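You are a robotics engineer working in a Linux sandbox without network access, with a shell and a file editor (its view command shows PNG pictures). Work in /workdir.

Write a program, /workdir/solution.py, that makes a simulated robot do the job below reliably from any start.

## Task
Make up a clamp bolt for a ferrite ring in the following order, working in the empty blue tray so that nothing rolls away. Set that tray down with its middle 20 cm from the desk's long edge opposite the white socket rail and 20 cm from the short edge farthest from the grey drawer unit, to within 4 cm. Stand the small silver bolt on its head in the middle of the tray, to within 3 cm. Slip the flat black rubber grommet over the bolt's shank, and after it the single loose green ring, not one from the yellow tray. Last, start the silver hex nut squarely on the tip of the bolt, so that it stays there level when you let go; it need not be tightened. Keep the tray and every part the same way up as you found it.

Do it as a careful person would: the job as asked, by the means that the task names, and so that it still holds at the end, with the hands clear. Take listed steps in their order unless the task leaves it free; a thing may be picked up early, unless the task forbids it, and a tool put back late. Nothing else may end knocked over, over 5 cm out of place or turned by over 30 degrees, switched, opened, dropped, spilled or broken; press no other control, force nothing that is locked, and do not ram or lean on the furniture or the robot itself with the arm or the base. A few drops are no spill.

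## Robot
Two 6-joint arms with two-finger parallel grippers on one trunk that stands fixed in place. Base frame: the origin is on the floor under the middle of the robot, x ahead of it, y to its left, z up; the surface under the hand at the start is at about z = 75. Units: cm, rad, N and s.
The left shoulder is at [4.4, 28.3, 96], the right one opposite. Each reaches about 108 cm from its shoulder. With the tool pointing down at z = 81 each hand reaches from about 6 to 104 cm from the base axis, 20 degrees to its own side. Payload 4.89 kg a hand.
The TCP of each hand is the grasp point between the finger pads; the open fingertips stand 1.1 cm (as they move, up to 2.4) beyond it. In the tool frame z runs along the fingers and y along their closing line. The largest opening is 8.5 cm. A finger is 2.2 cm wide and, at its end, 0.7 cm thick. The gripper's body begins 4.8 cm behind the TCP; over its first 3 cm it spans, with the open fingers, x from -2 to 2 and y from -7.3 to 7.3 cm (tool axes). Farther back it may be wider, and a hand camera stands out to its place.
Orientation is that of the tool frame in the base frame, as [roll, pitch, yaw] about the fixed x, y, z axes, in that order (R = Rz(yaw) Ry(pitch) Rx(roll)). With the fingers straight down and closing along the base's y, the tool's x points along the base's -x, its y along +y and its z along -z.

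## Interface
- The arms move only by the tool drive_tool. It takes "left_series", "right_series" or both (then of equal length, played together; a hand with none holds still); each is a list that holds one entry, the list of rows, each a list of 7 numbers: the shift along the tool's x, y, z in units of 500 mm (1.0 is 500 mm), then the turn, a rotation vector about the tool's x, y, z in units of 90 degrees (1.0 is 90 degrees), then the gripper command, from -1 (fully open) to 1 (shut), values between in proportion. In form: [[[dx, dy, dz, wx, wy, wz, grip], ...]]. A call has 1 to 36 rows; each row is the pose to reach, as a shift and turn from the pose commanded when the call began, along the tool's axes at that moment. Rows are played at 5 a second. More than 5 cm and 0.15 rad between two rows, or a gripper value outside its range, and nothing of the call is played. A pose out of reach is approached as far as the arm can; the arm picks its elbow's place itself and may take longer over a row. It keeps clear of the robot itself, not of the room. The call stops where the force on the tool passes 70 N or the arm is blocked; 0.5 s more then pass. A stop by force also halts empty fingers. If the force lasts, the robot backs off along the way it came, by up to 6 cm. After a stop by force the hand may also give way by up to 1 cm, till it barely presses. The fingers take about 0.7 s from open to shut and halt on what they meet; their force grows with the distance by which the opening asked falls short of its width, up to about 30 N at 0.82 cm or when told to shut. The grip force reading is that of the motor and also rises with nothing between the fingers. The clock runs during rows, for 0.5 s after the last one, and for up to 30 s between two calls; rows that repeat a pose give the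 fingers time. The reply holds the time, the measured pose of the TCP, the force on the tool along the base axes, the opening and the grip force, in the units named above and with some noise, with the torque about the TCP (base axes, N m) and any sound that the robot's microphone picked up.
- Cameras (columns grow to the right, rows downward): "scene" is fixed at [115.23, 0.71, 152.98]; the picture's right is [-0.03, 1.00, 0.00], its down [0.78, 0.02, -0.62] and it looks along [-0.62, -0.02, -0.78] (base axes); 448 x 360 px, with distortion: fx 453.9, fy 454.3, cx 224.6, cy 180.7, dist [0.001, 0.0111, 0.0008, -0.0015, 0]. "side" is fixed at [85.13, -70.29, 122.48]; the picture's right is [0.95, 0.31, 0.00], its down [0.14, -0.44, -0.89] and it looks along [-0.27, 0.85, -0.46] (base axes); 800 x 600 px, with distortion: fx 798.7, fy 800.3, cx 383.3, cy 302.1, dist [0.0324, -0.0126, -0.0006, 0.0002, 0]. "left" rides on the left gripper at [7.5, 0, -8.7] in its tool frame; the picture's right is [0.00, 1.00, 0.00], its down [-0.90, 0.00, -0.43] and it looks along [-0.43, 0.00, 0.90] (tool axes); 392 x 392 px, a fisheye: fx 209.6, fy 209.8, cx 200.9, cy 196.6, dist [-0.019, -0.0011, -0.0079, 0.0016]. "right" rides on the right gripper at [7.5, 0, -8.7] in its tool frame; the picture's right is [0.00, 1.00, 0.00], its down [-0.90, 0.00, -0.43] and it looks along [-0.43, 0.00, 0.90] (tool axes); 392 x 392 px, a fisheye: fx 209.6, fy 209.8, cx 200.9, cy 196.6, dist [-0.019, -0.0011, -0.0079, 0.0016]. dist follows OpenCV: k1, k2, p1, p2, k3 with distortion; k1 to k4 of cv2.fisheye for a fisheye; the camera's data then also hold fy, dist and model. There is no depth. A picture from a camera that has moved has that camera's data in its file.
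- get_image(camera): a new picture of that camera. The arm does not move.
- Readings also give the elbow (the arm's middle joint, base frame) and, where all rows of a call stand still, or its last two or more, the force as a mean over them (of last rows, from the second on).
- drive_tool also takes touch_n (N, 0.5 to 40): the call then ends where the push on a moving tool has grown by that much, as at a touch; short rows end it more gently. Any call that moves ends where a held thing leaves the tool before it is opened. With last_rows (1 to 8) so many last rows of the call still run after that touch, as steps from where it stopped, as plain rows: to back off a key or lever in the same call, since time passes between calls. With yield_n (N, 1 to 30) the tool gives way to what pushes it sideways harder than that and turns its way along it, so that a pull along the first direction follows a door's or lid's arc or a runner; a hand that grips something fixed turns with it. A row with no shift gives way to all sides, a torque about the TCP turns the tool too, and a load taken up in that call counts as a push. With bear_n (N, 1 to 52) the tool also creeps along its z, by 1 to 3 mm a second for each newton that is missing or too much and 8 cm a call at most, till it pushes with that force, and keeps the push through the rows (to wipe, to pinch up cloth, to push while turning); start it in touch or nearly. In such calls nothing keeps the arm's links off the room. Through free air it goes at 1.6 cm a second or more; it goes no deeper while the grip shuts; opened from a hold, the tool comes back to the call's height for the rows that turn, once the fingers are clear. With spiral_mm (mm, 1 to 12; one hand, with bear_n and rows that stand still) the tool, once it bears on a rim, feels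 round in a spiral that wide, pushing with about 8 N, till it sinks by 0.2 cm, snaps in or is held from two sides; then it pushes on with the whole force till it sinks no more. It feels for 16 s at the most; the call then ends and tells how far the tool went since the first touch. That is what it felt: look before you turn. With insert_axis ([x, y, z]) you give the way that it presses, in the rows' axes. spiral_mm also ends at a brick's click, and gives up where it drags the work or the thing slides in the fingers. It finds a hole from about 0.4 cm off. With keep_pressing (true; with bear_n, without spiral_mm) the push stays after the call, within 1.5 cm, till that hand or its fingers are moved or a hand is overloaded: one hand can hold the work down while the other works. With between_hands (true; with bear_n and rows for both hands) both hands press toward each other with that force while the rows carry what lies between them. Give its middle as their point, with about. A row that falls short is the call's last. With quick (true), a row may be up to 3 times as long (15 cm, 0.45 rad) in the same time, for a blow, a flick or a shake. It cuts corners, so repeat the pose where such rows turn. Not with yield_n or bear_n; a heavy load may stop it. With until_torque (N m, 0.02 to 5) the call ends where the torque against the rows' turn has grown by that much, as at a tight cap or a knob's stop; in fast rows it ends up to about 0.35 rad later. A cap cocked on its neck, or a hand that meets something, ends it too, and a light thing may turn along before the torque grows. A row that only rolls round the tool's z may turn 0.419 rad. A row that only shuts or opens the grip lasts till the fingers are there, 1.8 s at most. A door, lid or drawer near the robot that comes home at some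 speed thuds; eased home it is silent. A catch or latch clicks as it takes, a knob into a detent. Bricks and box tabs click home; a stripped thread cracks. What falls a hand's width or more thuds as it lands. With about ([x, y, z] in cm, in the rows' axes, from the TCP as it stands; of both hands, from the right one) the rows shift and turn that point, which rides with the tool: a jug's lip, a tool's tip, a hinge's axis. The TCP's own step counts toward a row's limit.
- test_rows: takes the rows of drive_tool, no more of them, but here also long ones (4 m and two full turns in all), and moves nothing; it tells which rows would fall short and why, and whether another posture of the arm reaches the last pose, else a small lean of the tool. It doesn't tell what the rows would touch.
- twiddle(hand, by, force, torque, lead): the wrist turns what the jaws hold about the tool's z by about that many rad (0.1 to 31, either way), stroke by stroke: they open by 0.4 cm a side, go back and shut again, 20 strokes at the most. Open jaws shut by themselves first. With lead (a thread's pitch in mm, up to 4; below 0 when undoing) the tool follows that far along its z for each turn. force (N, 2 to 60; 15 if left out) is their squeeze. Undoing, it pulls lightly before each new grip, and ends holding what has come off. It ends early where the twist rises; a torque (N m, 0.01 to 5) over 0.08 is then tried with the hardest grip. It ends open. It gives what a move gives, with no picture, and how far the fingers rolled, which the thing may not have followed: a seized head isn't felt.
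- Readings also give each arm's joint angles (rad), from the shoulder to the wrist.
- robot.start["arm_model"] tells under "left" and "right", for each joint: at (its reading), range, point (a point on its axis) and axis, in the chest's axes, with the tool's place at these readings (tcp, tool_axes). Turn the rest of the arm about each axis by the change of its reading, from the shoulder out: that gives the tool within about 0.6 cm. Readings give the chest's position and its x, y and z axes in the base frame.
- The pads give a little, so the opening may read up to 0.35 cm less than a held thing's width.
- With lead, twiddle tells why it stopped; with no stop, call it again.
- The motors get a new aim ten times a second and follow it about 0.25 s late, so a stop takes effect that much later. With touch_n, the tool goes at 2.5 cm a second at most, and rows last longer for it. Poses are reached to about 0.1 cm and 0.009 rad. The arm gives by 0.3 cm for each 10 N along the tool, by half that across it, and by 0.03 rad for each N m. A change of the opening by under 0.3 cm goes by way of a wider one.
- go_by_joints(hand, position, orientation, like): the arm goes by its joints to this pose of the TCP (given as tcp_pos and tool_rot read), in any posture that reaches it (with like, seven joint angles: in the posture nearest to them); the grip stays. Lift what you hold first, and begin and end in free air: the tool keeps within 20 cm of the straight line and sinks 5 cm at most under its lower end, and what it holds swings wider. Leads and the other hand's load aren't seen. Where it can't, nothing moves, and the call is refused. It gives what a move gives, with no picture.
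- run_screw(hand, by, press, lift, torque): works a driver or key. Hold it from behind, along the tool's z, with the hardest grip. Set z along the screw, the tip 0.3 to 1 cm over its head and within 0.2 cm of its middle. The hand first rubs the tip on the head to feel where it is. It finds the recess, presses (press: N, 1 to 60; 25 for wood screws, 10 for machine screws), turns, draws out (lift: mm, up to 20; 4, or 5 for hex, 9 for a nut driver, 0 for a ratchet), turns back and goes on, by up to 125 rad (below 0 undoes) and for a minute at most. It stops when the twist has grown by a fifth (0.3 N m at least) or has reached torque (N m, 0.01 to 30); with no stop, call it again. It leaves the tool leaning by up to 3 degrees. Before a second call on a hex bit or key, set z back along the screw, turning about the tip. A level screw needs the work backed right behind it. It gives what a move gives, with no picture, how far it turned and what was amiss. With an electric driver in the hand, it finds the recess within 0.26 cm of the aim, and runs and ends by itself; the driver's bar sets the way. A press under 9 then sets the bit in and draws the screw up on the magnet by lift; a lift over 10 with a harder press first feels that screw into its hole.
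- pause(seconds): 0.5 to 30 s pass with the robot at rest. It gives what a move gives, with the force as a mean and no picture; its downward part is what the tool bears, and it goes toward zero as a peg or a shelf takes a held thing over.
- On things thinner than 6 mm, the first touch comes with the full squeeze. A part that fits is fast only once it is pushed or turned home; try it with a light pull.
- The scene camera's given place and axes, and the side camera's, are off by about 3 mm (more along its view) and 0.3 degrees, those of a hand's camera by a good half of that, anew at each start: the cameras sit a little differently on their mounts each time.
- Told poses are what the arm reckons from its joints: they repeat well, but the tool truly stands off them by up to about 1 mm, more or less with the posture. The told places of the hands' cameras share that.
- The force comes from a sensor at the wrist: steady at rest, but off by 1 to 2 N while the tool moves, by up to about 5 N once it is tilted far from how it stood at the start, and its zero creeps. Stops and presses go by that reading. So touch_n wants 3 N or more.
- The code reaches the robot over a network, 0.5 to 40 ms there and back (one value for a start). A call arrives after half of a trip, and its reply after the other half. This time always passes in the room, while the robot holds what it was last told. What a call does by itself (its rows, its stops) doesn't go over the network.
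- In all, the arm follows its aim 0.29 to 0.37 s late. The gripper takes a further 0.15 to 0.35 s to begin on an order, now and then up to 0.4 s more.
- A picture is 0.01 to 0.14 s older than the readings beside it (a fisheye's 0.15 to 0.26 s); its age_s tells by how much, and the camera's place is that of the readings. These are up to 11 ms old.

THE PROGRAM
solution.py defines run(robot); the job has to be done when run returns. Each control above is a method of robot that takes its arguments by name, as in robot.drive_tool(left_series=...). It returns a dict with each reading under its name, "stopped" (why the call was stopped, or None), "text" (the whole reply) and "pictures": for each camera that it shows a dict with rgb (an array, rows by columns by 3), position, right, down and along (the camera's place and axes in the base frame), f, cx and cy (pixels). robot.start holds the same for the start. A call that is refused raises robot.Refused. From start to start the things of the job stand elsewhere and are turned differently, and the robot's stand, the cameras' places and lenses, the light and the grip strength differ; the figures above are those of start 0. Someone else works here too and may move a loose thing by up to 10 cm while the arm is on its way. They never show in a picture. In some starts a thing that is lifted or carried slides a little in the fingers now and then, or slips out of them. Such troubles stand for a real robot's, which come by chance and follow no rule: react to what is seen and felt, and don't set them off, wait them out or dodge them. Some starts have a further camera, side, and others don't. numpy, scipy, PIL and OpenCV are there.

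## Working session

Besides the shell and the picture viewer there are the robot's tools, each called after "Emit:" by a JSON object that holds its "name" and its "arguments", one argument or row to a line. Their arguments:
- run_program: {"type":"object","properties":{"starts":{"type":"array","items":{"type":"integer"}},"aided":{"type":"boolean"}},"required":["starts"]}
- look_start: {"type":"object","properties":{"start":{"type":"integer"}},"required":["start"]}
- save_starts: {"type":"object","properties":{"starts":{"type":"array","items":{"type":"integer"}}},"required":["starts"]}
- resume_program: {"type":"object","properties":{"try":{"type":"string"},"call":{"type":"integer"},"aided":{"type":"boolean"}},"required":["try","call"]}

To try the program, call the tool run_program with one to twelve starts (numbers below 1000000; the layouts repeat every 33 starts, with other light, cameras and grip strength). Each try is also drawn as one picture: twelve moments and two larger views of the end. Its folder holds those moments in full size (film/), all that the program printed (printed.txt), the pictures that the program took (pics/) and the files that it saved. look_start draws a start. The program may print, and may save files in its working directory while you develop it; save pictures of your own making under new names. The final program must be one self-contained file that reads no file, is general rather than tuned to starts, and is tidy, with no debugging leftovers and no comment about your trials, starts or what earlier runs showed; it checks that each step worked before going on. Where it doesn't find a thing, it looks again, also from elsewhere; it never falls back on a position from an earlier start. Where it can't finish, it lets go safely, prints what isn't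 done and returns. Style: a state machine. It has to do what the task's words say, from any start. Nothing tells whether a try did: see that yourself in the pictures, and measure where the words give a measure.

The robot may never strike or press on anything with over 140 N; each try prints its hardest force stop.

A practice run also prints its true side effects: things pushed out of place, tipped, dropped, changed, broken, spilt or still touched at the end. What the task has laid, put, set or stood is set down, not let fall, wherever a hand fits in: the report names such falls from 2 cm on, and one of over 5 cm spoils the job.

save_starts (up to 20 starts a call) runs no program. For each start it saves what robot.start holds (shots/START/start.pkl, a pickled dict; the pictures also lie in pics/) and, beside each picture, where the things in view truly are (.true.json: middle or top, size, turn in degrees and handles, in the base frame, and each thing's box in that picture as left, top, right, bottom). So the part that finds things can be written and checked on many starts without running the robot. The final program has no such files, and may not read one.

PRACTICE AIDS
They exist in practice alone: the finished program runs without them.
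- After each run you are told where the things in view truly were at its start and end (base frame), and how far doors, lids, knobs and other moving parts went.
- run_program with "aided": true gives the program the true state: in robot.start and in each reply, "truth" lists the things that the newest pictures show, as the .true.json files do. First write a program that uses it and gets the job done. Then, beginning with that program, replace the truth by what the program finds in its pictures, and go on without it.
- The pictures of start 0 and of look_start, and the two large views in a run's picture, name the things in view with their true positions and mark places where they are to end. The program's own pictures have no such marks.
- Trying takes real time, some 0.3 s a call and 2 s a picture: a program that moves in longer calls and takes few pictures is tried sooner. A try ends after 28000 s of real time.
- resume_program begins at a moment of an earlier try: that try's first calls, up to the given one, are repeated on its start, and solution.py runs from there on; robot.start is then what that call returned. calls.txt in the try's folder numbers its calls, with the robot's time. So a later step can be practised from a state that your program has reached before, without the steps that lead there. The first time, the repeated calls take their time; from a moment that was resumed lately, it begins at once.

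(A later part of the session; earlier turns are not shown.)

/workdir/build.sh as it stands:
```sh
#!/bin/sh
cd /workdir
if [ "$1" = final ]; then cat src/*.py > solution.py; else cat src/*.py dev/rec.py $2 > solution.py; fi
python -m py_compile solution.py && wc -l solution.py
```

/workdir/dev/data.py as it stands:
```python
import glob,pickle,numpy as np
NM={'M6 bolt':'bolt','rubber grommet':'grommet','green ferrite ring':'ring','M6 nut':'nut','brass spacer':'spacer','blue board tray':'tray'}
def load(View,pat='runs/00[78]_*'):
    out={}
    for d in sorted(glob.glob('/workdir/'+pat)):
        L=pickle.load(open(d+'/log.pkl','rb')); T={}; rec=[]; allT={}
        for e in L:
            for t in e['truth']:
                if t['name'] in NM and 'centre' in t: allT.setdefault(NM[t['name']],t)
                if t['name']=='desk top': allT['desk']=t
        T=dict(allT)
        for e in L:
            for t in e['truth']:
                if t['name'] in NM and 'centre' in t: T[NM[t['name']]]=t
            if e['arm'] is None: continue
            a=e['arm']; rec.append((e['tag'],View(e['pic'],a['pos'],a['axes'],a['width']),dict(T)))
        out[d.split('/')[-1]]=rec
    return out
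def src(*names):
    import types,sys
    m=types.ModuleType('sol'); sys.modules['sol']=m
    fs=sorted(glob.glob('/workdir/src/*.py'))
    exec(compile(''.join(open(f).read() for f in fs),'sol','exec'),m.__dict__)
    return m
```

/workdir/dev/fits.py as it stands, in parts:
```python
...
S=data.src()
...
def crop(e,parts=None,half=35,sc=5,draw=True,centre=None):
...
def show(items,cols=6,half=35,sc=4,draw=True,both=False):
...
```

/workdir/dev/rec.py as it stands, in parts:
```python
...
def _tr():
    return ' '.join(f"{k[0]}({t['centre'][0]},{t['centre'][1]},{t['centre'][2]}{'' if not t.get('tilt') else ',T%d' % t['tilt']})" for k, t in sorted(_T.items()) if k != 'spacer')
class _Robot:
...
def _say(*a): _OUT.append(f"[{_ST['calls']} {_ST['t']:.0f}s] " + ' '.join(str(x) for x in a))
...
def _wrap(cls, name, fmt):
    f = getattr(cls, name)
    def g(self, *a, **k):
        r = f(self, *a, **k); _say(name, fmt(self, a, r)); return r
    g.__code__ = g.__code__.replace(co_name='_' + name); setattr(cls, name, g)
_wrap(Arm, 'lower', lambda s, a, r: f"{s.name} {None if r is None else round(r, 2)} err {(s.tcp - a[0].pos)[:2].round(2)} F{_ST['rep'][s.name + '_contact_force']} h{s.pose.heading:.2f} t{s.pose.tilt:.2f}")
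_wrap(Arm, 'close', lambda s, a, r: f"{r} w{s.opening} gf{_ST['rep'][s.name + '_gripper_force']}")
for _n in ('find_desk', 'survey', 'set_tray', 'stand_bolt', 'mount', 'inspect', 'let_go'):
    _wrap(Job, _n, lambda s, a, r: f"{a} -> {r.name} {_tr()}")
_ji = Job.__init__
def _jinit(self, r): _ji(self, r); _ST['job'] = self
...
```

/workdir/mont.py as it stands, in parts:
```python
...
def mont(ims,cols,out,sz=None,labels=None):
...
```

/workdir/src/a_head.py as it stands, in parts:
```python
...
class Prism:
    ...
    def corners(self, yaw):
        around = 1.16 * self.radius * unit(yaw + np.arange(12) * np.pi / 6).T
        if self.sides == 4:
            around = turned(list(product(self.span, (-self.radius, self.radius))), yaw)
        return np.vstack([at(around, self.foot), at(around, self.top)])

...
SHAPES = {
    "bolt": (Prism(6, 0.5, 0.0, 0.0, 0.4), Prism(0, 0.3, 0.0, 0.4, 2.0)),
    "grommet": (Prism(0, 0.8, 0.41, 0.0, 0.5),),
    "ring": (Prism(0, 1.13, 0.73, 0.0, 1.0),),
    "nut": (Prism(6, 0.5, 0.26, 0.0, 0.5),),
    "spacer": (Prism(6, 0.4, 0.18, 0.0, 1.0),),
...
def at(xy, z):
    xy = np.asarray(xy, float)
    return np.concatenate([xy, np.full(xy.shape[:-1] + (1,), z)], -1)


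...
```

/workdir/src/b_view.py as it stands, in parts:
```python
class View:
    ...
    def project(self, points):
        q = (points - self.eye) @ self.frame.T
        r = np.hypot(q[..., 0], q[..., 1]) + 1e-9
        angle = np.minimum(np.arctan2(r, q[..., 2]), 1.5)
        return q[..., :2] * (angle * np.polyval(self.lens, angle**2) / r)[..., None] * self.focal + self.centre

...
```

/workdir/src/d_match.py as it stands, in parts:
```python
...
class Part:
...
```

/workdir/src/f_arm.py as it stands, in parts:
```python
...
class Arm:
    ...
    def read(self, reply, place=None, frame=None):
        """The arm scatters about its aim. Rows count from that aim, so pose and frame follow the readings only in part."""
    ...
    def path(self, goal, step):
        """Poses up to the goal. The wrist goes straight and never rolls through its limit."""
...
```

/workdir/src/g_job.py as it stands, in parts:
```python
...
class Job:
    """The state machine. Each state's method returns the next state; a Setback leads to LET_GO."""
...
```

```bash
cd /workdir; cat dev/fits.py; cat dev/quick.py; cat dev/x12.py; cat mont.py
```

```text
import sys,pickle,numpy as np,cv2
sys.path.insert(0,'/workdir'); sys.path.insert(0,'/workdir/dev')
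from mont import mont
from PIL import Image
import data
S=data.src()
def view(e): a=e['arm']; return S.View(e['pic'],a['pos'],a['axes'],a['width'],a.get('bias',np.zeros(3)))
def crop(e,parts=None,half=35,sc=5,draw=True,centre=None):
    v=view(e); parts=parts if parts is not None else [S.Part(**p) for f in e['fits'][:1] for p in f]
    c=v.project(S.at(parts[0].xy,parts[0].z+.6)).astype(int) if parts else np.array([200,200])
    if centre is not None: c=np.array(centre)
    im=np.array(Image.fromarray(v.rgb).crop((c[0]-half,c[1]-half,c[0]+half,c[1]+half)).resize((2*half*sc,)*2,Image.BICUBIC))
    for p in parts if draw else []:
        for sides,r,hole,foot,top in S.SHAPES[p.kind]:
            for rr,z,n in ((r,top,sides),(r,foot,sides),(hole,top,0)):
                if not rr: continue
                a=p.yaw+np.arange(n or 40)*2*np.pi/(n or 40); R=rr/np.cos(np.pi/n) if n else rr
                uv=(v.project(S.at(p.xy+R*np.stack([np.cos(a),np.sin(a)],1),p.z+z))-(c-half)+.5)*sc-.5
                cv2.polylines(im,[np.int32(uv*16)],True,(255,0,0) if z==top else (255,255,0),1,cv2.LINE_AA,4)
    return Image.fromarray(im)
def show(items,cols=6,half=35,sc=4,draw=True,both=False):
    ims=[];lab=[]
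    for run,idx in items:
        L=pickle.load(open(f'/workdir/runs/{run}/log.pkl','rb'))
        for i in idx:
            e=L[i]; seen=set()
            for f in e['fits'][::-1] or [[]]:
                key=bool(f and f[0].get('held'))
                if key in seen: continue
                seen.add(key)
                if not key and f: f=max([g for g in e['fits'] if not g[0].get('held')],key=lambda g:g[0]['match'])
                for d in ((False,True) if both else (draw,)):
                    ims.append(crop(e,[S.Part(**p) for p in f],half,sc,d)); lab.append(f"{run[4:]} #{i} {e['tag'][-14:]}")
    mont(ims,cols,'/tmp/v.png',labels=lab)
def _quick_desk(self):
    import pickle
    d=[t for t in self.arms[0].robot.start['truth'] if t['name']=='desk top'][0]
    c=np.array(d.get('top',d.get('centre'))[:2]); yaw=np.radians(-45)
    self.corner=Frame(c-turned(DESK_SIZE/2,yaw),yaw)
    self.spots=[Spot(np.array(_T[k]['centre'][:2]),COLOURS[k],3.) for k in COLOURS if k in _T]
    self.tray_leads=[(160,np.array(_T['tray']['centre'][:2]))]
    return State.SET_TRAY
Job.find_desk=_quick_desk
def _quick_desk(self):
    d=[t for t in self.arms[0].robot.start['truth'] if t['name']=='desk top']
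    c=np.array(d[0]['top'][:2]) if d else np.array([120.2,21.2]); yaw=np.radians(-45)
    self.corner=Frame(c-turned(DESK_SIZE/2,yaw),yaw)
    self.spots=[Spot(np.array(_T[k]['centre'][:2]),COLOURS[k],3.) for k in COLOURS if k in _T]
    self.tray_leads=[(160,np.array(_T['tray']['centre'][:2]))]
    return State.SET_TRAY
Job.find_desk=_quick_desk
def _mount(self,kind):
    part,obs=self.locate(kind)
    self.pick(part,*self.any_grip(part,obs)); part=self.put_in_tray(ASIDE)
    arm=self.fitter; self.use(arm)
    for n in range(8):
        bolt,=self.stack
        axis=self.pick(bolt,*self.centring_grip(bolt)); self.stack=[replace(bolt,xy=axis)]; self.leave()
        arm.move(Pose(at(axis,DESK_Z+5.2),.35)); sb=self.measure(self.stack)[0].xy-axis
        self.pick(part,*self.centring_grip(part)); hold=self.hold; seat=TRAY_FLOOR+.4; w=arm.opening
        pose=Pose.putting(hold.offset,at(axis,seat),.35); over=pose.shifted(z=1.95)
        self.carry(over.shifted(z=1.0)); seen,m=self.seen_in_hand()
        res=[]
        for d in [np.zeros(2)]+[.11*unit(a*np.pi/3) for a in (0,3,1,4,2,5)]:
            c=_ST['calls']; arm.settle(over.shifted(d)); c=_ST['calls']-c
            e0=(arm.tcp+arm.axes@hold.offset)[:2]-axis
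            touch=arm.lower(pose.shifted(d)); e1=(arm.tcp+arm.axes@hold.offset)[:2]-axis
            res.append((c,(100*e0).round().astype(int).tolist(),(100*e1).round().astype(int).tolist(),round(touch,2)))
            if touch<.3: break
            arm.look(); arm.move(arm.pose.shifted(z=.4),1.)
        _print(n,'bolt',(100*sb).round().astype(int),'off',round(100*hold.offset[0]),'seen-off',(100*(seen-hold.offset[:2])).round().astype(int),'w',w,'T',_T['grommet']['tilt'],res)
        part=self.put_in_tray(ASIDE)
    return State.DONE
Job.mount=_mount
import sys,numpy as np,pickle
from PIL import Image,ImageDraw
def mont(ims,cols,out,sz=None,labels=None):
    if sz: ims=[i.resize(sz) for i in ims]
    w=max(i.width for i in ims);h=max(i.height for i in ims)
    rows=(len(ims)+cols-1)//cols
    M=Image.new('RGB',(w*cols,h*rows))
    for k,i in enumerate(ims):
        i=i.copy()
        if labels: ImageDraw.Draw(i).text((3,3),str(labels[k]),fill=(255,0,0))
        M.paste(i,((k%cols)*w,(k//cols)*h))
    M.save(out)
if __name__=='__main__':
    for a,b in ((0,12),(12,24),(24,33)):
        ims=[Image.fromarray(pickle.load(open(f'shots/{s}/start.pkl','rb'))['pictures']['scene']['rgb']) for s in range(a,b)]
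        mont(ims,4,f'/tmp/scene{a}.png',labels=list(range(a,b)))
```

```bash
cd /workdir; python - <<'E'
s=open('dev/rec.py').read()
s=s.replace("""f"{p.kind}{'H' if p.held else ''}({p.xy[0]:.2f},{p.xy[1]:.2f})\"""","""f"{p.kind}({p.xy[0]:.2f},{p.xy[1]:.2f})\"""")
s=s.replace("""_wrap(Arm, 'lower', lambda s, a, r: f"{s.name} {None if r is None else round(r, 2)} err {(s.tcp - a[0].pos)[:2].round(2)} F""","""_wrap(Arm, 'lower', lambda s, a, r: f"{s.name} {None if r is None else round(r, 2)} at {s.tcp.round(2)} F""")
s=s.replace("'stand_bolt', 'mount',","'stand_bolt', 'mount', 'take_off_nut',")
s=s.replace("_ji = Job.__init__","""_wrap(Job, 'sight', lambda s, a, r: f"{len(a[1])} -> {r and ' '.join(f'{p.kind[0]}{(p.xy - s.axis).round(2)}' for p in r)} axis {s.axis.round(2)} bias {s.fitter.bias.round(2)}")
_wrap(Job, 'pick', lambda s, a, r: f"{a[0].kind} {a[1].arm.name} h{a[1].heading:.2f} t{a[1].tilt:.2f} al{a[1].along} turns{len(a[1].turns)} -> {r.round(2)} {_tr()}")
_wrap(Job, 'scan', lambda s, a, r: f"{a}")
_wrap(Job, 'locate', lambda s, a, r: f"{a} {r[0].kind} {r[0].xy.round(2)} m{r[0].match:.2f}")
_fn = find_nut
def find_nut(view, stack):
    r = _fn(view, stack); _say('  gain', round(r[1], 2)); return r
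_ji = Job.__init__""")
open('dev/rec.py','w').write(s)
s=open('dev/quick.py').read()
s=s.replace("""    d=[t for t in self.arms[0].robot.start['truth'] if t['name']=='desk top'][0]
    c=np.array(d.get('top',d.get('centre'))[:2]); yaw=np.radians(-45)""","""    d=[t for t in self.arms[0].robot.start['truth'] if t['name']=='desk top']
    c=np.array(d[0]['top'][:2]) if d else np.array([120.2,21.2]); yaw=np.radians(-45)""")
open('dev/quick.py','w').write(s)
s=open('dev/fits.py').read()
s=s.replace("""        for sides,r,hole,foot,top in S.SHAPES[p.kind]:
""","""        for q in S.SHAPES[p.kind]:
            sides,r,hole,foot,top=q.sides,q.radius,q.hole,q.foot,q.top
            if sides==4:
                uv=(v.project(q.corners(p.yaw)+S.at(p.xy,p.z))-(c-half)+.5)*sc-.5
                cv2.polylines(im,[cv2.convexHull(np.int32(uv*16))],True,(255,0,0),1,cv2.LINE_AA,4); continue
""")
s=s[:s.index('def show')]+'''def show(items,cols=6,half=35,sc=4,draw=True,both=False,best=False):
    ims=[];lab=[]
    for run,idx in items:
        L=pickle.load(open(f'/workdir/runs/{run}/log.pkl','rb'))
        for i in idx:
            e=L[i]; f=(max(e['fits'],key=lambda g:g[0]['match']) if best else e['fits'][-1]) if e['fits'] else []
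            for d in ((False,True) if both else (draw,)):
                ims.append(crop(e,[S.Part(**p) for p in f],half,sc,d)); lab.append(f"{run[4:]} #{i} {e['tag'][-14:]}")
    mont(ims,cols,'/tmp/v.png',labels=lab)
'''
open('dev/fits.py','w').write(s)
E
cat dev/data.py; ./build.sh dev; ls runs | tail -5
```

```text
import glob,pickle,numpy as np
NM={'M6 bolt':'bolt','rubber grommet':'grommet','green ferrite ring':'ring','M6 nut':'nut','brass spacer':'spacer','blue board tray':'tray'}
def load(View,pat='runs/00[78]_*'):
    out={}
    for d in sorted(glob.glob('/workdir/'+pat)):
        L=pickle.load(open(d+'/log.pkl','rb')); T={}; rec=[]; allT={}
        for e in L:
            for t in e['truth']:
                if t['name'] in NM and 'centre' in t: allT.setdefault(NM[t['name']],t)
                if t['name']=='desk top': allT['desk']=t
        T=dict(allT)
        for e in L:
            for t in e['truth']:
                if t['name'] in NM and 'centre' in t: T[NM[t['name']]]=t
            if e['arm'] is None: continue
            a=e['arm']; rec.append((e['tag'],View(e['pic'],a['pos'],a['axes'],a['width']),dict(T)))
        out[d.split('/')[-1]]=rec
    return out
def src(*names):
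    import types,sys
    m=types.ModuleType('sol'); sys.modules['sol']=m
    fs=sorted(glob.glob('/workdir/src/*.py'))
    exec(compile(''.join(open(f).read() for f in fs),'sol','exec'),m.__dict__)
    return m
1370 solution.py
020_start9
021_start1
021_start2
021_start7
022_start2
```

Emit:
{"name": "run_program", "arguments": {
  "starts": [1,2],
  "aided": true
}}

```text
start 1: the program ran to its end; ended at 891 s after 394 calls; force stops 0; side effects: none; picture: runs/023_start1/film.png
truly, at the start (base frame, cm): blue board tray middle [64.5, 6.8, 76.1], turned -112.0 degrees; M6 bolt middle [75.9, -14.3, 76.0], turned -100.0 degrees; blue board tray top [64.5, 6.8, 75.2], turned -112.0 degrees; rubber grommet middle [82.6, 0.1, 75.2], turned -77.0 degrees; green ferrite ring middle [84.7, -12.6, 75.5], turned 86.0 degrees; M6 nut middle [52.2, -19.4, 75.2], turned 152.0 degrees; gate transformer board middle [83.8, -44.4, 76.4], turned 40.0 degrees; transformer wire middle [85.6, -39.5, 75.3]; driver board middle [90.8, -35.0, 76.0], turned 47.0 degrees; red pulse box middle [89.5, -49.2, 76.1], turned 45.0 degrees; overcurrent sense lead middle [89.9, -52.6, 75.5]; feedback sense lead middle [89.8, -53.0, 75.5]; power bridge board middle [95.4, -40.6, 77.8], turned 45.0 degrees
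truly, at the end (base frame, cm): blue board tray middle [63.2, -6.5, 76.1], turned 28.0 degrees; desk top top [120.2, 21.2, 75.0], turned -135.0 degrees; M6 bolt middle [63.0, -6.3, 76.2], turned -94.0 degrees; blue board tray top [63.2, -6.5, 75.2], turned 28.0 degrees; rubber grommet middle [63.0, -6.3, 75.9], turned -112.0 degrees; green ferrite ring middle [63.1, -6.2, 76.6], turned 105.0 degrees; M6 nut middle [63.1, -6.3, 77.5], turned 80.0 degrees
truly, parts that move: bench supply voltage knob turns from 0 (shut) to 270 (open) degrees: 0 at the start, 0 to 0 on the way, 0 at the end; bench supply current limit knob turns from 0 (shut) to 270 (open) degrees: 135 at the start, 135 to 135 on the way, 135 at the end; bench supply power button slides from 0 (shut) to 2 (open) mm: -0 at the start, -0 to -0 on the way, -0 at the end; kit tester function knob turns from 0 (shut) to 270 (open) degrees: 0 at the start, 0 to 0 on the way, 0 at the end; pulse rate knob turns from 0 (shut) to 270 (open) degrees: 0 at the start, 0 to 0 on the way, 0 at the end; yellow-ringed fibre plug's bayonet sleeve turns from 90 (shut) to 0 (open) degrees: 0 at the start, 0 to 0 on the way, 0 at the end; pulse width knob turns from 0 (shut) to 270 (open) degrees: 0 at the start, 0 to 0 on the way, 0 at the end
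[143] ADD_RING: the ring is no longer where it was
[264] STAND_BOLT: the bolt is no longer where it was
[275] STAND_BOLT: the bolt is no longer where it was
[295] STAND_BOLT: the fingers did not get down beside the fallen bolt
[310] STAND_BOLT: the bolt is no longer where it was
[323] STAND_BOLT: the bolt is no longer where it was
[340] STAND_BOLT: the bolt is no longer where it was
[359] STAND_BOLT: the bolt is no longer where it was
[376] STAND_BOLT: the bolt is no longer where it was
[389] STAND_BOLT: the bolt is no longer where it was
[393] Giving up at STAND_BOLT.
[394] Not done: bolt, grommet, ring, nut
b(63.0,-6.3,76.2) g(63.0,-6.3,75.9) n(63.1,-6.3,77.5) r(63.1,-6.2,76.6) t(63.2,-6.5,76.1) calls 394 pics 113 cpu 87

start 2: the program ran to its end; ended at 2029 s after 925 calls; force stops 0; side effects: none; picture: runs/023_start2/film.png
truly, at the start (base frame, cm): blue board tray middle [86.8, 20.9, 76.1], turned 128.0 degrees; desk top top [123.7, 17.7, 75.0], turned -135.0 degrees; M6 bolt middle [61.1, -18.9, 76.0], turned 39.0 degrees; blue board tray top [86.8, 20.9, 75.2], turned 128.0 degrees; rubber grommet middle [86.0, -9.9, 75.2], turned 64.0 degrees; green ferrite ring middle [62.7, -31.6, 75.5], turned 21.0 degrees; M6 nut middle [85.7, -32.8, 75.2], turned -95.0 degrees; green plug middle [87.1, -38.9, 75.3], turned -98.0 degrees; gate transformer board middle [87.4, -47.9, 76.4], turned 40.0 degrees
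truly, at the end (base frame, cm): blue board tray middle [67.9, -11.3, 76.1], turned 147.0 degrees; desk top top [123.7, 17.7, 75.0], turned -135.0 degrees; M6 bolt middle [67.7, -11.0, 76.2], turned 25.0 degrees; blue board tray top [67.9, -11.3, 75.2], turned 147.0 degrees; rubber grommet middle [67.7, -11.1, 75.9], turned 33.0 degrees; green ferrite ring middle [62.7, -31.6, 75.5], turned 21.0 degrees; M6 nut middle [85.7, -32.8, 75.2], turned -95.0 degrees
truly, parts that move: bench supply voltage knob turns from 0 (shut) to 270 (open) degrees: 0 at the start, 0 to 0 on the way, 0 at the end; bench supply current limit knob turns from 0 (shut) to 270 (open) degrees: 135 at the start, 135 to 135 on the way, 135 at the end; kit tester function knob turns from 0 (shut) to 270 (open) degrees: 0 at the start, 0 to 0 on the way, 0 at the end; bench supply power button slides from 0 (shut) to 2 (open) mm: -0 at the start, -0 to -0 on the way, -0 at the end; pulse width knob turns from 0 (shut) to 270 (open) degrees: 0 at the start, 0 to 0 on the way, 0 at the end; pulse rate knob turns from 0 (shut) to 270 (open) degrees: 0 at the start, 0 to 0 on the way, 0 at the end; pulse box power button slides from 0 (shut) to 2 (open) mm: -0 at the start, -0 to -0 on the way, -0 at the end
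[92] ADD_GROMMET: the grommet is no longer where it was
[226] ADD_GROMMET: the grommet is nowhere to be seen
[328] ADD_GROMMET: the grommet is nowhere to be seen
[422] ADD_GROMMET: the grommet is nowhere to be seen
[521] ADD_GROMMET: the grommet is nowhere to be seen
[623] ADD_GROMMET: the grommet is nowhere to be seen
[708] ADD_GROMMET: the grommet is nowhere to be seen
[819] ADD_GROMMET: the grommet is nowhere to be seen
[913] ADD_GROMMET: the grommet is nowhere to be seen
[923] Giving up at ADD_GROMMET.
[925] Not done: grommet, ring, nut
b(67.7,-11.0,76.2) g(67.7,-11.1,75.9) n(85.7,-32.8,75.2) r(62.7,-31.6,75.5) t(67.9,-11.3,76.1) calls 925 pics 333 cpu 173
```

```bash
cd /workdir; cut -c1-220 runs/023_start1/trace.txt | grep -v '^\[[0-9]* [0-9]*s\]   #.*locate' | sed -n 1,150p
```

```text
[3 6s] find_desk () -> SURVEY b(75.9,-14.3,76.0) g(82.6,0.1,75.2) n(52.2,-19.4,75.2) r(84.7,-12.6,75.5) t(64.5,6.8,76.1)
[27 54s] scan ()
[27 54s] survey () -> SET_TRAY b(75.9,-14.3,76.0) g(82.6,0.1,75.2) n(52.2,-19.4,75.2) r(84.7,-12.6,75.5) t(64.5,6.8,76.1)
[35 72s] lower right None at [69.46  5.02 78.21] F[0.1, 0.2, 0.6] h-1.95 t0.00
[36 79s] close True w0.19 gf23.9
[39 93s] lower right 0.03 at [60.37 -1.87 78.24] F[-0.2, 0.2, 0.7] h0.49 t-0.00
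[41 98s] set_tray () -> INSPECT b(75.9,-14.3,76.0) g(82.6,0.1,75.2) n(52.2,-19.4,75.2) r(84.7,-12.6,75.5) t(63.1,-6.5,76.1)
[44 102s] inspect () -> STAND_BOLT b(75.9,-14.3,76.0) g(82.6,0.1,75.2) n(52.2,-19.4,75.2) r(84.7,-12.6,75.5) t(63.1,-6.5,76.1)
[46 104s] locate ('bolt',) bolt [ 75.85 -14.22] m0.90
[49 107s]   #17 stand_bolt/pick/measure bolt(75.89,-14.23) m0.91
[51 116s] lower right -0.02 at [ 75.87 -14.19  77.4 ] F[0.0, -0.1, 1.0] h0.18 t0.00
[54 126s] close True w0.56 gf28.3
[54 126s] pick bolt right h0.17 t0.00 al0.0 turns1 -> [ 75.89 -14.26] b(75.9,-14.3,76.0) g(82.6,0.1,75.2) n(52.2,-19.4,75.2) r(84.7,-12.6,75.5) t(63.1,-6.5,76.1)
[57 139s] lower right 0.03 at [62.93 -6.51 78.22] F[-0.1, -0.2, 0.9] h0.35 t0.00
[59 144s] stand_bolt () -> INSPECT b(63.0,-6.5,76.2) g(82.6,0.1,75.2) n(52.2,-19.4,75.2) r(84.7,-12.6,75.5) t(63.1,-6.5,76.1)
[67 158s]   #20 inspect/find_stack/opposite_views bolt(62.99,-6.46) m0.93
[67 158s]   #20 inspect/find_stack/opposite_views bolt(63.01,-6.65) m0.88
[67 158s] sight 1 -> b[ 0.09 -0.08] axis [62.91 -6.48] bias [0.04 0.09 0.  ]
[67 158s] inspect () -> ADD_GROMMET b(63.0,-6.5,76.2) g(82.6,0.1,75.2) n(52.2,-19.4,75.2) r(84.7,-12.6,75.5) t(63.1,-6.5,76.1)
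[70 165s] locate ('grommet',) grommet [82.58  0.14] m0.78
[73 170s]   #22 centre_bolt/pick/measure bolt(63.00,-6.44) m0.84
[75 178s] lower right 0.01 at [63.01 -6.44 77.63] F[0.4, 0.0, 1.3] h1.05 t-0.00
[78 188s] close True w0.56 gf27.5
[82 203s] close True w0.56 gf28.4
[82 203s] pick bolt right h1.05 t0.00 al0.0 turns2 -> [62.97 -6.44] b(63.0,-6.4,76.3) g(82.6,0.1,75.2) n(52.2,-19.4,75.2) r(84.7,-12.6,75.5) t(63.1,-6.5,76.1)
[88 214s]   #23 mount/pick/measure grommet(82.66,0.21) m0.79
[90 223s] lower right -0.02 at [82.73  0.19 77.36] F[0.3, 0.3, 0.9] h1.05 t0.00
[93 232s] close True w1.55 gf29.8
[97 246s] close True w1.52 gf30.1
[101 259s] close True w1.52 gf30.1
[101 259s] pick grommet right h1.05 t0.00 al0.0 turns3 -> [82.59  0.24] b(63.0,-6.4,76.2) g(82.6,0.2,75.3) n(52.2,-19.4,75.2) r(84.7,-12.6,75.5) t(63.1,-6.5,76.1)
[111 283s] lower right -0.0 at [62.96 -6.4  78.13] F[0.1, 0.3, 1.3] h0.35 t0.00
[113 288s] mount ('grommet',) -> INSPECT b(63.0,-6.4,76.2) g(63.0,-6.4,75.9) n(52.2,-19.4,75.2) r(84.7,-12.6,75.5) t(63.1,-6.5,76.1)
[121 302s]   #26 inspect/find_stack/opposite_views bolt(63.05,-6.46) grommet(63.03,-6.45) m0.91
[121 302s]   #26 inspect/find_stack/opposite_views bolt(62.82,-6.28) grommet(62.88,-6.24) m0.96
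[121 302s] sight 2 -> b[-0.04  0.07] g[-0.02  0.09] axis [62.97 -6.44] bias [-0.07  0.01  0.  ]
[121 302s] inspect () -> ADD_RING b(63.0,-6.4,76.2) g(63.0,-6.4,75.9) n(52.2,-19.4,75.2) r(84.7,-12.6,75.5) t(63.1,-6.5,76.1)
[126 313s] locate ('ring',) ring [ 84.55 -12.59] m0.81
[129 318s]   #29 centre_bolt/pick/measure bolt(62.96,-6.35) grommet(62.93,-6.34) m0.92
[131 326s] lower right -0.01 at [62.99 -6.36 77.61] F[0.0, -0.2, 1.2] h-0.35 t0.00
[134 337s] close True w0.56 gf28.0
[138 351s] close True w0.56 gf28.2
[138 351s] pick bolt right h5.93 t0.00 al0.0 turns2 -> [62.95 -6.32] b(63.0,-6.4,76.3) g(63.0,-6.3,75.9) n(52.2,-19.4,75.2) r(84.7,-12.6,75.5) t(63.1,-6.5,76.1)
[143 361s]   #30 mount/pick/measure ring(85.93,-13.34) m0.54
[143 361s] PRINT ADD_RING: the ring is no longer where it was
[145 365s] let_go () -> INSPECT b(63.0,-6.4,76.2) g(63.0,-6.3,75.9) n(52.2,-19.4,75.2) r(81.2,-16.6,75.5) t(63.1,-6.5,76.1)
[152 378s]   #33 inspect/find_stack/opposite_views bolt(62.97,-6.30) grommet(62.94,-6.29) m0.92
[152 378s]   #33 inspect/find_stack/opposite_views bolt(62.88,-6.29) grommet(62.96,-6.29) m0.96
[152 378s] sight 2 -> b[-0.02  0.03] g[0.   0.03] axis [62.95 -6.32] bias [-0.06  0.01  0.  ]
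[152 378s] inspect () -> ADD_RING b(63.0,-6.4,76.2) g(63.0,-6.3,75.9) n(52.2,-19.4,75.2) r(81.2,-16.6,75.5) t(63.1,-6.5,76.1)
[179 438s] scan (0.0,)
[183 447s] locate ('ring',) ring [ 80.98 -16.58] m0.82
[186 451s]   #48 centre_bolt/pick/measure bolt(62.97,-6.31) grommet(62.92,-6.30) m0.92
[188 460s] lower right 0.0 at [63.   -6.28 77.62] F[0.3, 0.0, 1.1] h-0.35 t0.00
[191 470s] close True w0.56 gf27.8
[195 485s] close True w0.56 gf27.8
[195 485s] pick bolt right h5.93 t0.00 al0.0 turns2 -> [62.97 -6.3 ] b(63.0,-6.3,76.3) g(63.0,-6.3,75.9) n(52.2,-19.4,75.2) r(81.2,-16.6,75.5) t(63.1,-6.5,76.1)
[200 494s]   #49 mount/pick/measure ring(81.07,-16.57) m0.88
[202 503s] lower right -0.04 at [ 81.09 -16.56  77.27] F[0.5, 0.1, 0.8] h0.18 t-0.00
[205 512s] close True w2.36 gf28.3
[205 512s] pick ring right h0.17 t0.00 al0.0 turns1 -> [ 81.06 -16.57] b(63.0,-6.3,76.2) g(63.0,-6.3,75.9) n(52.2,-19.4,75.2) r(81.2,-16.6,75.5) t(63.1,-6.5,76.1)
[209 526s] lower right -0.02 at [62.99 -6.28 78.79] F[0.4, 0.8, 1.6] h0.34 t-0.00
[211 531s] mount ('ring',) -> INSPECT b(63.0,-6.3,76.2) g(63.0,-6.3,75.9) n(52.2,-19.4,75.2) r(63.1,-6.2,76.6) t(63.1,-6.5,76.1)
[218 544s]   #52 inspect/find_stack/opposite_views bolt(63.06,-6.25) grommet(63.06,-6.25) ring(63.08,-6.18) m0.89
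[218 544s]   #52 inspect/find_stack/opposite_views bolt(62.91,-6.14) grommet(62.91,-6.14) ring(63.10,-6.23) m0.86
[218 544s] sight 3 -> b[-0.    0.05] g[0.01 0.1 ] r[0.12 0.09] axis [62.97 -6.3 ] bias [-0.06  0.01  0.  ]
[218 544s] inspect () -> START_NUT b(63.0,-6.3,76.2) g(63.0,-6.3,75.9) n(52.2,-19.4,75.2) r(63.1,-6.2,76.6) t(63.1,-6.5,76.1)
[223 556s] locate ('nut',) nut [ 52.09 -19.29] m0.95
[226 560s]   #55 mount/pick/measure nut(52.09,-19.27) m0.88
[228 569s] lower right -0.01 at [ 52.12 -19.24  77.41] F[0.2, 0.4, 0.4] h-0.47 t-0.00
[231 582s] close True w0.99 gf9.3
[235 596s] close True w0.99 gf18.1
[239 609s] close True w0.99 gf29.5
[239 609s] pick nut right h5.81 t0.00 al0.0 turns3 -> [ 52.09 -19.23] b(63.0,-6.3,76.2) g(63.0,-6.3,75.9) n(52.1,-19.2,75.3,T1) r(63.1,-6.2,76.6) t(63.1,-6.5,76.1)
[243 619s] lower right 0.04 at [63.   -6.28 79.74] F[0.5, 0.4, 1.2] h0.35 t-0.00
[245 624s] mount ('nut',) -> INSPECT b(63.0,-6.3,76.2) g(63.0,-6.3,75.9) n(63.0,-6.3,77.5) r(63.1,-6.2,76.6) t(63.1,-6.5,76.1)
[252 636s]   #58 inspect/find_stack/opposite_views bolt(63.70,-6.63) grommet(63.71,-6.58) ring(63.99,-6.64) m0.69
[252 636s]   #58 inspect/find_stack/opposite_views bolt(63.75,-6.68) grommet(63.76,-6.63) ring(64.04,-6.69) nut(63.19,-6.34) m0.81
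[252 636s]   gain 0.27
[252 636s]   #58 inspect/find_stack/opposite_views bolt(62.70,-6.14) grommet(62.71,-6.09) ring(63.01,-6.15) m0.76
[252 636s]   #58 inspect/find_stack/opposite_views bolt(62.71,-6.17) grommet(62.73,-6.11) ring(63.03,-6.17) nut(63.03,-6.22) m0.83
[252 636s]   gain 0.28
[252 636s] sight 4 -> None axis [62.97 -6.29] bias [-0.06  0.01  0.  ]
[252 636s]   #58 inspect/find_stack/opposite_views bolt(63.70,-6.63) grommet(63.71,-6.58) ring(63.99,-6.64) m0.69
[252 636s]   #58 inspect/find_stack/opposite_views bolt(62.70,-6.14) grommet(62.71,-6.09) ring(63.01,-6.15) m0.76
[252 636s] sight 3 -> None axis [62.97 -6.29] bias [-0.06  0.01  0.  ]
[258 654s]   #60 inspect/find_stack/opposite_views bolt(63.00,-6.32) grommet(63.01,-6.26) ring(63.09,-6.23) m0.73
[258 654s]   #60 inspect/find_stack/opposite_views bolt(62.98,-6.31) grommet(62.99,-6.26) ring(63.07,-6.23) nut(62.97,-6.01) m0.83
[258 654s]   gain 0.33
[258 654s]   #60 inspect/find_stack/opposite_views bolt(63.22,-6.74) grommet(63.23,-6.69) ring(63.32,-6.64) m0.71
[258 654s]   #60 inspect/find_stack/opposite_views bolt(63.22,-6.75) grommet(63.23,-6.69) ring(63.32,-6.65) nut(62.26,-6.81) m0.78
[258 654s]   gain 0.19
[258 654s] sight 4 -> None axis [62.97 -6.29] bias [-0.06  0.01  0.  ]
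[258 654s]   #60 inspect/find_stack/opposite_views bolt(63.00,-6.32) grommet(63.01,-6.26) ring(63.09,-6.23) m0.73
[258 654s]   #60 inspect/find_stack/opposite_views bolt(63.22,-6.74) grommet(63.23,-6.69) ring(63.32,-6.64) m0.71
[258 654s] sight 3 -> None axis [62.97 -6.29] bias [-0.06  0.01  0.  ]
[258 654s] inspect () -> STAND_BOLT b(63.0,-6.3,76.2) g(63.0,-6.3,75.9) n(63.0,-6.3,77.5) r(63.1,-6.2,76.6) t(63.1,-6.5,76.1)
[261 667s] locate ('bolt', 'fallen bolt') bolt [63.72 -5.95] m0.67
[264 671s]   #62 stand_bolt/pick/measure bolt(64.30,-5.78) m0.65
[264 671s] PRINT STAND_BOLT: the bolt is no longer where it was
[266 676s] let_go () -> INSPECT b(63.0,-6.3,76.2) g(63.0,-6.3,75.9) n(63.0,-6.3,77.5) r(63.1,-6.2,76.6) t(63.1,-6.5,76.1)
[268 677s] inspect () -> STAND_BOLT b(63.0,-6.3,76.2) g(63.0,-6.3,75.9) n(63.0,-6.3,77.5) r(63.1,-6.2,76.6) t(63.1,-6.5,76.1)
[272 686s] locate ('bolt', 'fallen bolt') bolt [63.71 -6.1 ] m0.69
[275 690s]   #66 stand_bolt/pick/measure bolt(64.33,-5.76) m0.68
[275 690s] PRINT STAND_BOLT: the bolt is no longer where it was
[277 695s] let_go () -> INSPECT b(63.0,-6.3,76.2) g(63.0,-6.3,75.9) n(63.0,-6.3,77.5) r(63.1,-6.2,76.6) t(63.1,-6.5,76.1)
[279 696s] inspect () -> STAND_BOLT b(63.0,-6.3,76.2) g(63.0,-6.3,75.9) n(63.0,-6.3,77.5) r(63.1,-6.2,76.6) t(63.1,-6.5,76.1)
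[289 713s] locate ('bolt', 'fallen bolt') fallen bolt [ 58.1  -14.43] m0.64
[292 718s]   #73 stand_bolt/pick/measure fallen bolt(58.13,-13.97) m0.65
[295 724s] lower right 2.2 at [ 58.18 -13.99  79.54] F[-0.3, 0.7, 0.9] h1.04 t0.00
[295 724s] PRINT STAND_BOLT: the fingers did not get down beside the fallen bolt
[297 728s] let_go () -> INSPECT b(63.0,-6.3,76.2) g(63.0,-6.3,75.9) n(63.1,-6.3,77.5) r(63.1,-6.2,76.6) t(63.2,-6.5,76.1)
[299 731s] inspect () -> STAND_BOLT b(63.0,-6.3,76.2) g(63.0,-6.3,75.9) n(63.1,-6.3,77.5) r(63.1,-6.2,76.6) t(63.2,-6.5,76.1)
[307 744s] locate ('bolt', 'fallen bolt') bolt [63.63 -6.09] m0.68
[310 748s]   #79 stand_bolt/pick/measure bolt(64.39,-5.78) m0.67
[310 748s] PRINT STAND_BOLT: the bolt is no longer where it was
[312 753s] let_go () -> INSPECT b(63.0,-6.3,76.2) g(63.0,-6.3,75.9) n(63.1,-6.3,77.5) r(63.1,-6.2,76.6) t(63.2,-6.5,76.1)
[314 754s] inspect () -> STAND_BOLT b(63.0,-6.3,76.2) g(63.0,-6.3,75.9) n(63.1,-6.3,77.5) r(63.1,-6.2,76.6) t(63.2,-6.5,76.1)
[320 763s] locate ('bolt', 'fallen bolt') bolt [63.65 -6.15] m0.74
[323 768s]   #84 stand_bolt/pick/measure bolt(64.36,-5.72) m0.65
[323 768s] PRINT STAND_BOLT: the bolt is no longer where it was
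[325 772s] let_go () -> INSPECT b(63.0,-6.3,76.2) g(63.0,-6.3,75.9) n(63.1,-6.3,77.5) r(63.1,-6.2,76.6) t(63.2,-6.5,76.1)
[327 774s] inspect () -> STAND_BOLT b(63.0,-6.3,76.2) g(63.0,-6.3,75.9) n(63.1,-6.3,77.5) r(63.1,-6.2,76.6) t(63.2,-6.5,76.1)
[337 792s] locate ('bolt', 'fallen bolt') bolt [63.71 -6.08] m0.67
[340 796s]   #91 stand_bolt/pick/measure bolt(64.39,-5.72) m0.67
[340 796s] PRINT STAND_BOLT: the bolt is no longer where it was
[342 801s] let_go () -> INSPECT b(63.0,-6.3,76.2) g(63.0,-6.3,75.9) n(63.1,-6.3,77.5) r(63.1,-6.2,76.6) t(63.2,-6.5,76.1)
[344 803s] inspect () -> STAND_BOLT b(63.0,-6.3,76.2) g(63.0,-6.3,75.9) n(63.1,-6.3,77.5) r(63.1,-6.2,76.6) t(63.2,-6.5,76.1)
[356 825s] locate ('bolt', 'fallen bolt') bolt [63.72 -6.1 ] m0.69
[359 829s]   #99 stand_bolt/pick/measure bolt(64.40,-5.74) m0.64
[359 829s] PRINT STAND_BOLT: the bolt is no longer where it was
[361 834s] let_go () -> INSPECT b(63.0,-6.3,76.2) g(63.0,-6.3,75.9) n(63.1,-6.3,77.5) r(63.1,-6.2,76.6) t(63.2,-6.5,76.1)
[363 836s] inspect () -> STAND_BOLT b(63.0,-6.3,76.2) g(63.0,-6.3,75.9) n(63.1,-6.3,77.5) r(63.1,-6.2,76.6) t(63.2,-6.5,76.1)
[373 853s] locate ('bolt', 'fallen bolt') bolt [63.68 -6.06] m0.68
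[376 857s]   #106 stand_bolt/pick/measure bolt(64.36,-5.75) m0.65
[376 857s] PRINT STAND_BOLT: the bolt is no longer where it was
[378 862s] let_go () -> INSPECT b(63.0,-6.3,76.2) g(63.0,-6.3,75.9) n(63.1,-6.3,77.5) r(63.1,-6.2,76.6) t(63.2,-6.5,76.1)
[380 864s] inspect () -> STAND_BOLT b(63.0,-6.3,76.2) g(63.0,-6.3,75.9) n(63.1,-6.3,77.5) r(63.1,-6.2,76.6) t(63.2,-6.5,76.1)
[386 876s] locate ('bolt', 'fallen bolt') bolt [63.69 -6.16] m0.71
[389 881s]   #111 stand_bolt/pick/measure bolt(64.38,-5.70) m0.67
[389 881s] PRINT STAND_BOLT: the bolt is no longer where it was
[391 886s] let_go () -> INSPECT b(63.0,-6.3,76.2) g(63.0,-6.3,75.9) n(63.1,-6.3,77.5) r(63.1,-6.2,76.6) t(63.2,-6.5,76.1)
[393 887s] inspect () -> STAND_BOLT b(63.0,-6.3,76.2) g(63.0,-6.3,75.9) n(63.1,-6.3,77.5) r(63.1,-6.2,76.6) t(63.2,-6.5,76.1)
[393 887s] PRINT Giving up at STAND_BOLT.
[394 891s] PRINT Not done: bolt, grommet, ring, nut
```

```bash
cd /workdir; cat > /tmp/a.py <<'E'
import sys; sys.path.insert(0,'/workdir/dev')
from fits import *
L=pickle.load(open('runs/023_start1/log.pkl','rb'))
ims=[]
for i in (51,52,57,58,59,60):
    e=L[i]; b=np.array(e['T']['bolt']['centre'][:2])
    ims.append(crop(e,[S.Part('bolt',b,75.2)],45,4,False))
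mont(ims,3,'/tmp/v.png',labels=[51,52,57,58,59,60])
E
python /tmp/a.py; cut -c1-220 runs/023_start2/trace.txt | sed -n 18,75p
```

```text
[63 161s] stand_bolt () -> INSPECT b(67.6,-11.2,76.2) g(86.0,-9.9,75.2) n(85.7,-32.8,75.2) r(62.7,-31.6,75.5) t(67.8,-11.3,76.1)
[71 174s]   #21 inspect/find_stack/opposite_views bolt(67.69,-11.33) m0.94
[71 174s]   #21 inspect/find_stack/opposite_views bolt(67.62,-11.13) m0.91
[71 174s] sight 1 -> b[-0.04 -0.04] axis [ 67.69 -11.18] bias [-0.07 -0.08  0.  ]
[71 174s] inspect () -> ADD_GROMMET b(67.6,-11.2,76.2) g(86.0,-9.9,75.2) n(85.7,-32.8,75.2) r(62.7,-31.6,75.5) t(67.8,-11.3,76.1)
[74 182s]   #22 locate/look_closely/look_at grommet(86.06,-9.82) m0.91
[74 182s]   #22 locate/look_closely/look_at nut(86.20,-9.85) m0.85
[74 182s]   #22 locate/look_closely/look_at spacer(85.81,-10.00) m0.79
[74 182s] locate ('grommet',) grommet [86.06 -9.82] m0.85
[77 186s]   #23 centre_bolt/pick/measure bolt(67.59,-11.18) m0.88
[79 194s] lower right -0.01 at [ 67.67 -11.17  77.61] F[0.1, 1.0, 1.0] h0.88 t-0.00
[82 205s] close True w0.56 gf20.1
[86 219s] close True w0.56 gf20.3
[86 219s] pick bolt right h0.87 t0.00 al0.0 turns2 -> [ 67.57 -11.15] b(67.6,-11.1,76.3) g(80.0,-9.8,75.2) n(85.7,-32.8,75.2) r(62.7,-31.6,75.5) t(67.9,-11.3,76.1)
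[92 230s]   #24 mount/pick/measure grommet(85.12,-9.46) m0.29
[92 230s] PRINT ADD_GROMMET: the grommet is no longer where it was
[94 235s] let_go () -> INSPECT b(67.6,-11.1,76.2) g(80.0,-9.8,75.2) n(85.7,-32.8,75.2) r(62.7,-31.6,75.5) t(67.9,-11.3,76.1)
[101 248s]   #27 inspect/find_stack/opposite_views bolt(67.66,-11.17) m0.93
[101 248s]   #27 inspect/find_stack/opposite_views bolt(67.68,-11.15) m0.90
[101 248s] sight 1 -> b[ 0.11 -0.  ] axis [ 67.57 -11.15] bias [-0.06 -0.1   0.  ]
[101 248s] inspect () -> ADD_GROMMET b(67.6,-11.1,76.2) g(80.0,-9.8,75.2) n(85.7,-32.8,75.2) r(62.7,-31.6,75.5) t(67.9,-11.3,76.1)
[104 255s]   #28 locate/look_closely/look_at spacer(86.74,-9.52) m0.57
[106 257s]   #29 locate/look_closely/look_at grommet(80.12,-9.70) m0.87
[106 257s]   #29 locate/look_closely/look_at spacer(80.17,-9.66) m0.80
[106 257s] locate ('grommet',) grommet [80.12 -9.7 ] m0.86
[109 262s]   #30 centre_bolt/pick/measure bolt(67.64,-11.04) m0.85
[111 270s] lower right 0.01 at [ 67.66 -11.03  77.63] F[-0.1, 0.3, 1.0] h0.87 t-0.00
[114 280s] close True w0.56 gf20.0
[118 300s] close True w0.56 gf3.9
[118 300s] pick bolt right h0.87 t0.00 al0.0 turns2 -> [ 67.65 -11.06] b(67.7,-11.0,76.3) g(80.0,-9.8,75.2) n(85.7,-32.8,75.2) r(62.7,-31.6,75.5) t(67.9,-11.3,76.1)
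[124 312s]   #31 mount/pick/measure grommet(79.99,-9.72) m0.81
[126 321s] lower right -0.03 at [80.01 -9.74 77.35] F[-0.4, 0.2, 0.9] h1.04 t0.01
[129 330s] close True w1.56 gf17.6
[133 343s] close True w1.56 gf21.7
[137 357s] close True w1.56 gf21.8
[137 357s] pick grommet right h1.05 t0.00 al0.0 turns3 -> [80.04 -9.75] b(67.7,-11.0,76.2) g(80.0,-9.8,75.3,T1) n(85.7,-32.8,75.2) r(62.7,-31.6,75.5) t(67.9,-11.3,76.1)
[143 374s] lower right -0.03 at [ 67.73 -11.03  78.06] F[0.0, 0.8, 1.4] h0.34 t0.00
[145 378s] mount ('grommet',) -> INSPECT b(67.7,-11.0,76.2) g(67.7,-11.1,75.9) n(85.7,-32.8,75.2) r(62.7,-31.6,75.5) t(67.9,-11.3,76.1)
[153 392s]   #34 inspect/find_stack/opposite_views bolt(67.70,-11.04) grommet(67.75,-11.07) m0.92
[153 392s]   #34 inspect/find_stack/opposite_views bolt(67.59,-11.03) grommet(67.57,-11.13) m0.97
[153 392s] sight 2 -> None axis [ 67.65 -11.06] bias [-0.06 -0.1   0.  ]
[153 392s]   #34 inspect/find_stack/opposite_views bolt(67.73,-11.06) m0.83
[153 392s]   #34 inspect/find_stack/opposite_views bolt(67.57,-11.00) m0.92
[153 392s] sight 1 -> b[-0.    0.03] axis [ 67.65 -11.06] bias [-0.15 -0.09  0.  ]
[153 392s] inspect () -> ADD_GROMMET b(67.7,-11.0,76.2) g(67.7,-11.1,75.9) n(85.7,-32.8,75.2) r(62.7,-31.6,75.5) t(67.9,-11.3,76.1)
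[178 450s] scan (0.0,)
[180 453s]   #46 locate/look_closely/look_at nut(107.43,-44.88) m0.70
[180 453s]   #46 locate/look_closely/look_at spacer(107.27,-44.92) m0.78
[180 453s]   #46 locate/look_closely/look_at bolt(106.49,-46.29) m0.76
[183 457s]   #47 locate/look_closely/look_at spacer(99.81,-54.06) m0.69
[186 461s]   #48 locate/look_closely/look_at nut(103.20,-50.01) m0.62
[186 461s]   #48 locate/look_closely/look_at spacer(103.08,-50.00) m0.64
[186 461s]   #48 locate/look_closely/look_at bolt(102.79,-49.97) m0.57
[191 477s]   #50 locate/look_closely/look_at spacer(57.13,-8.64) m0.53
[193 479s]   #51 locate/look_closely/look_at spacer(63.66,-3.67) m0.52
[195 481s]   #52 locate/look_closely/look_at spacer(58.12,-9.50) m0.63
[209 514s] scan (9.0,)
[211 520s]   #59 locate/look_closely/look_at spacer(86.04,-14.40) m0.97
```

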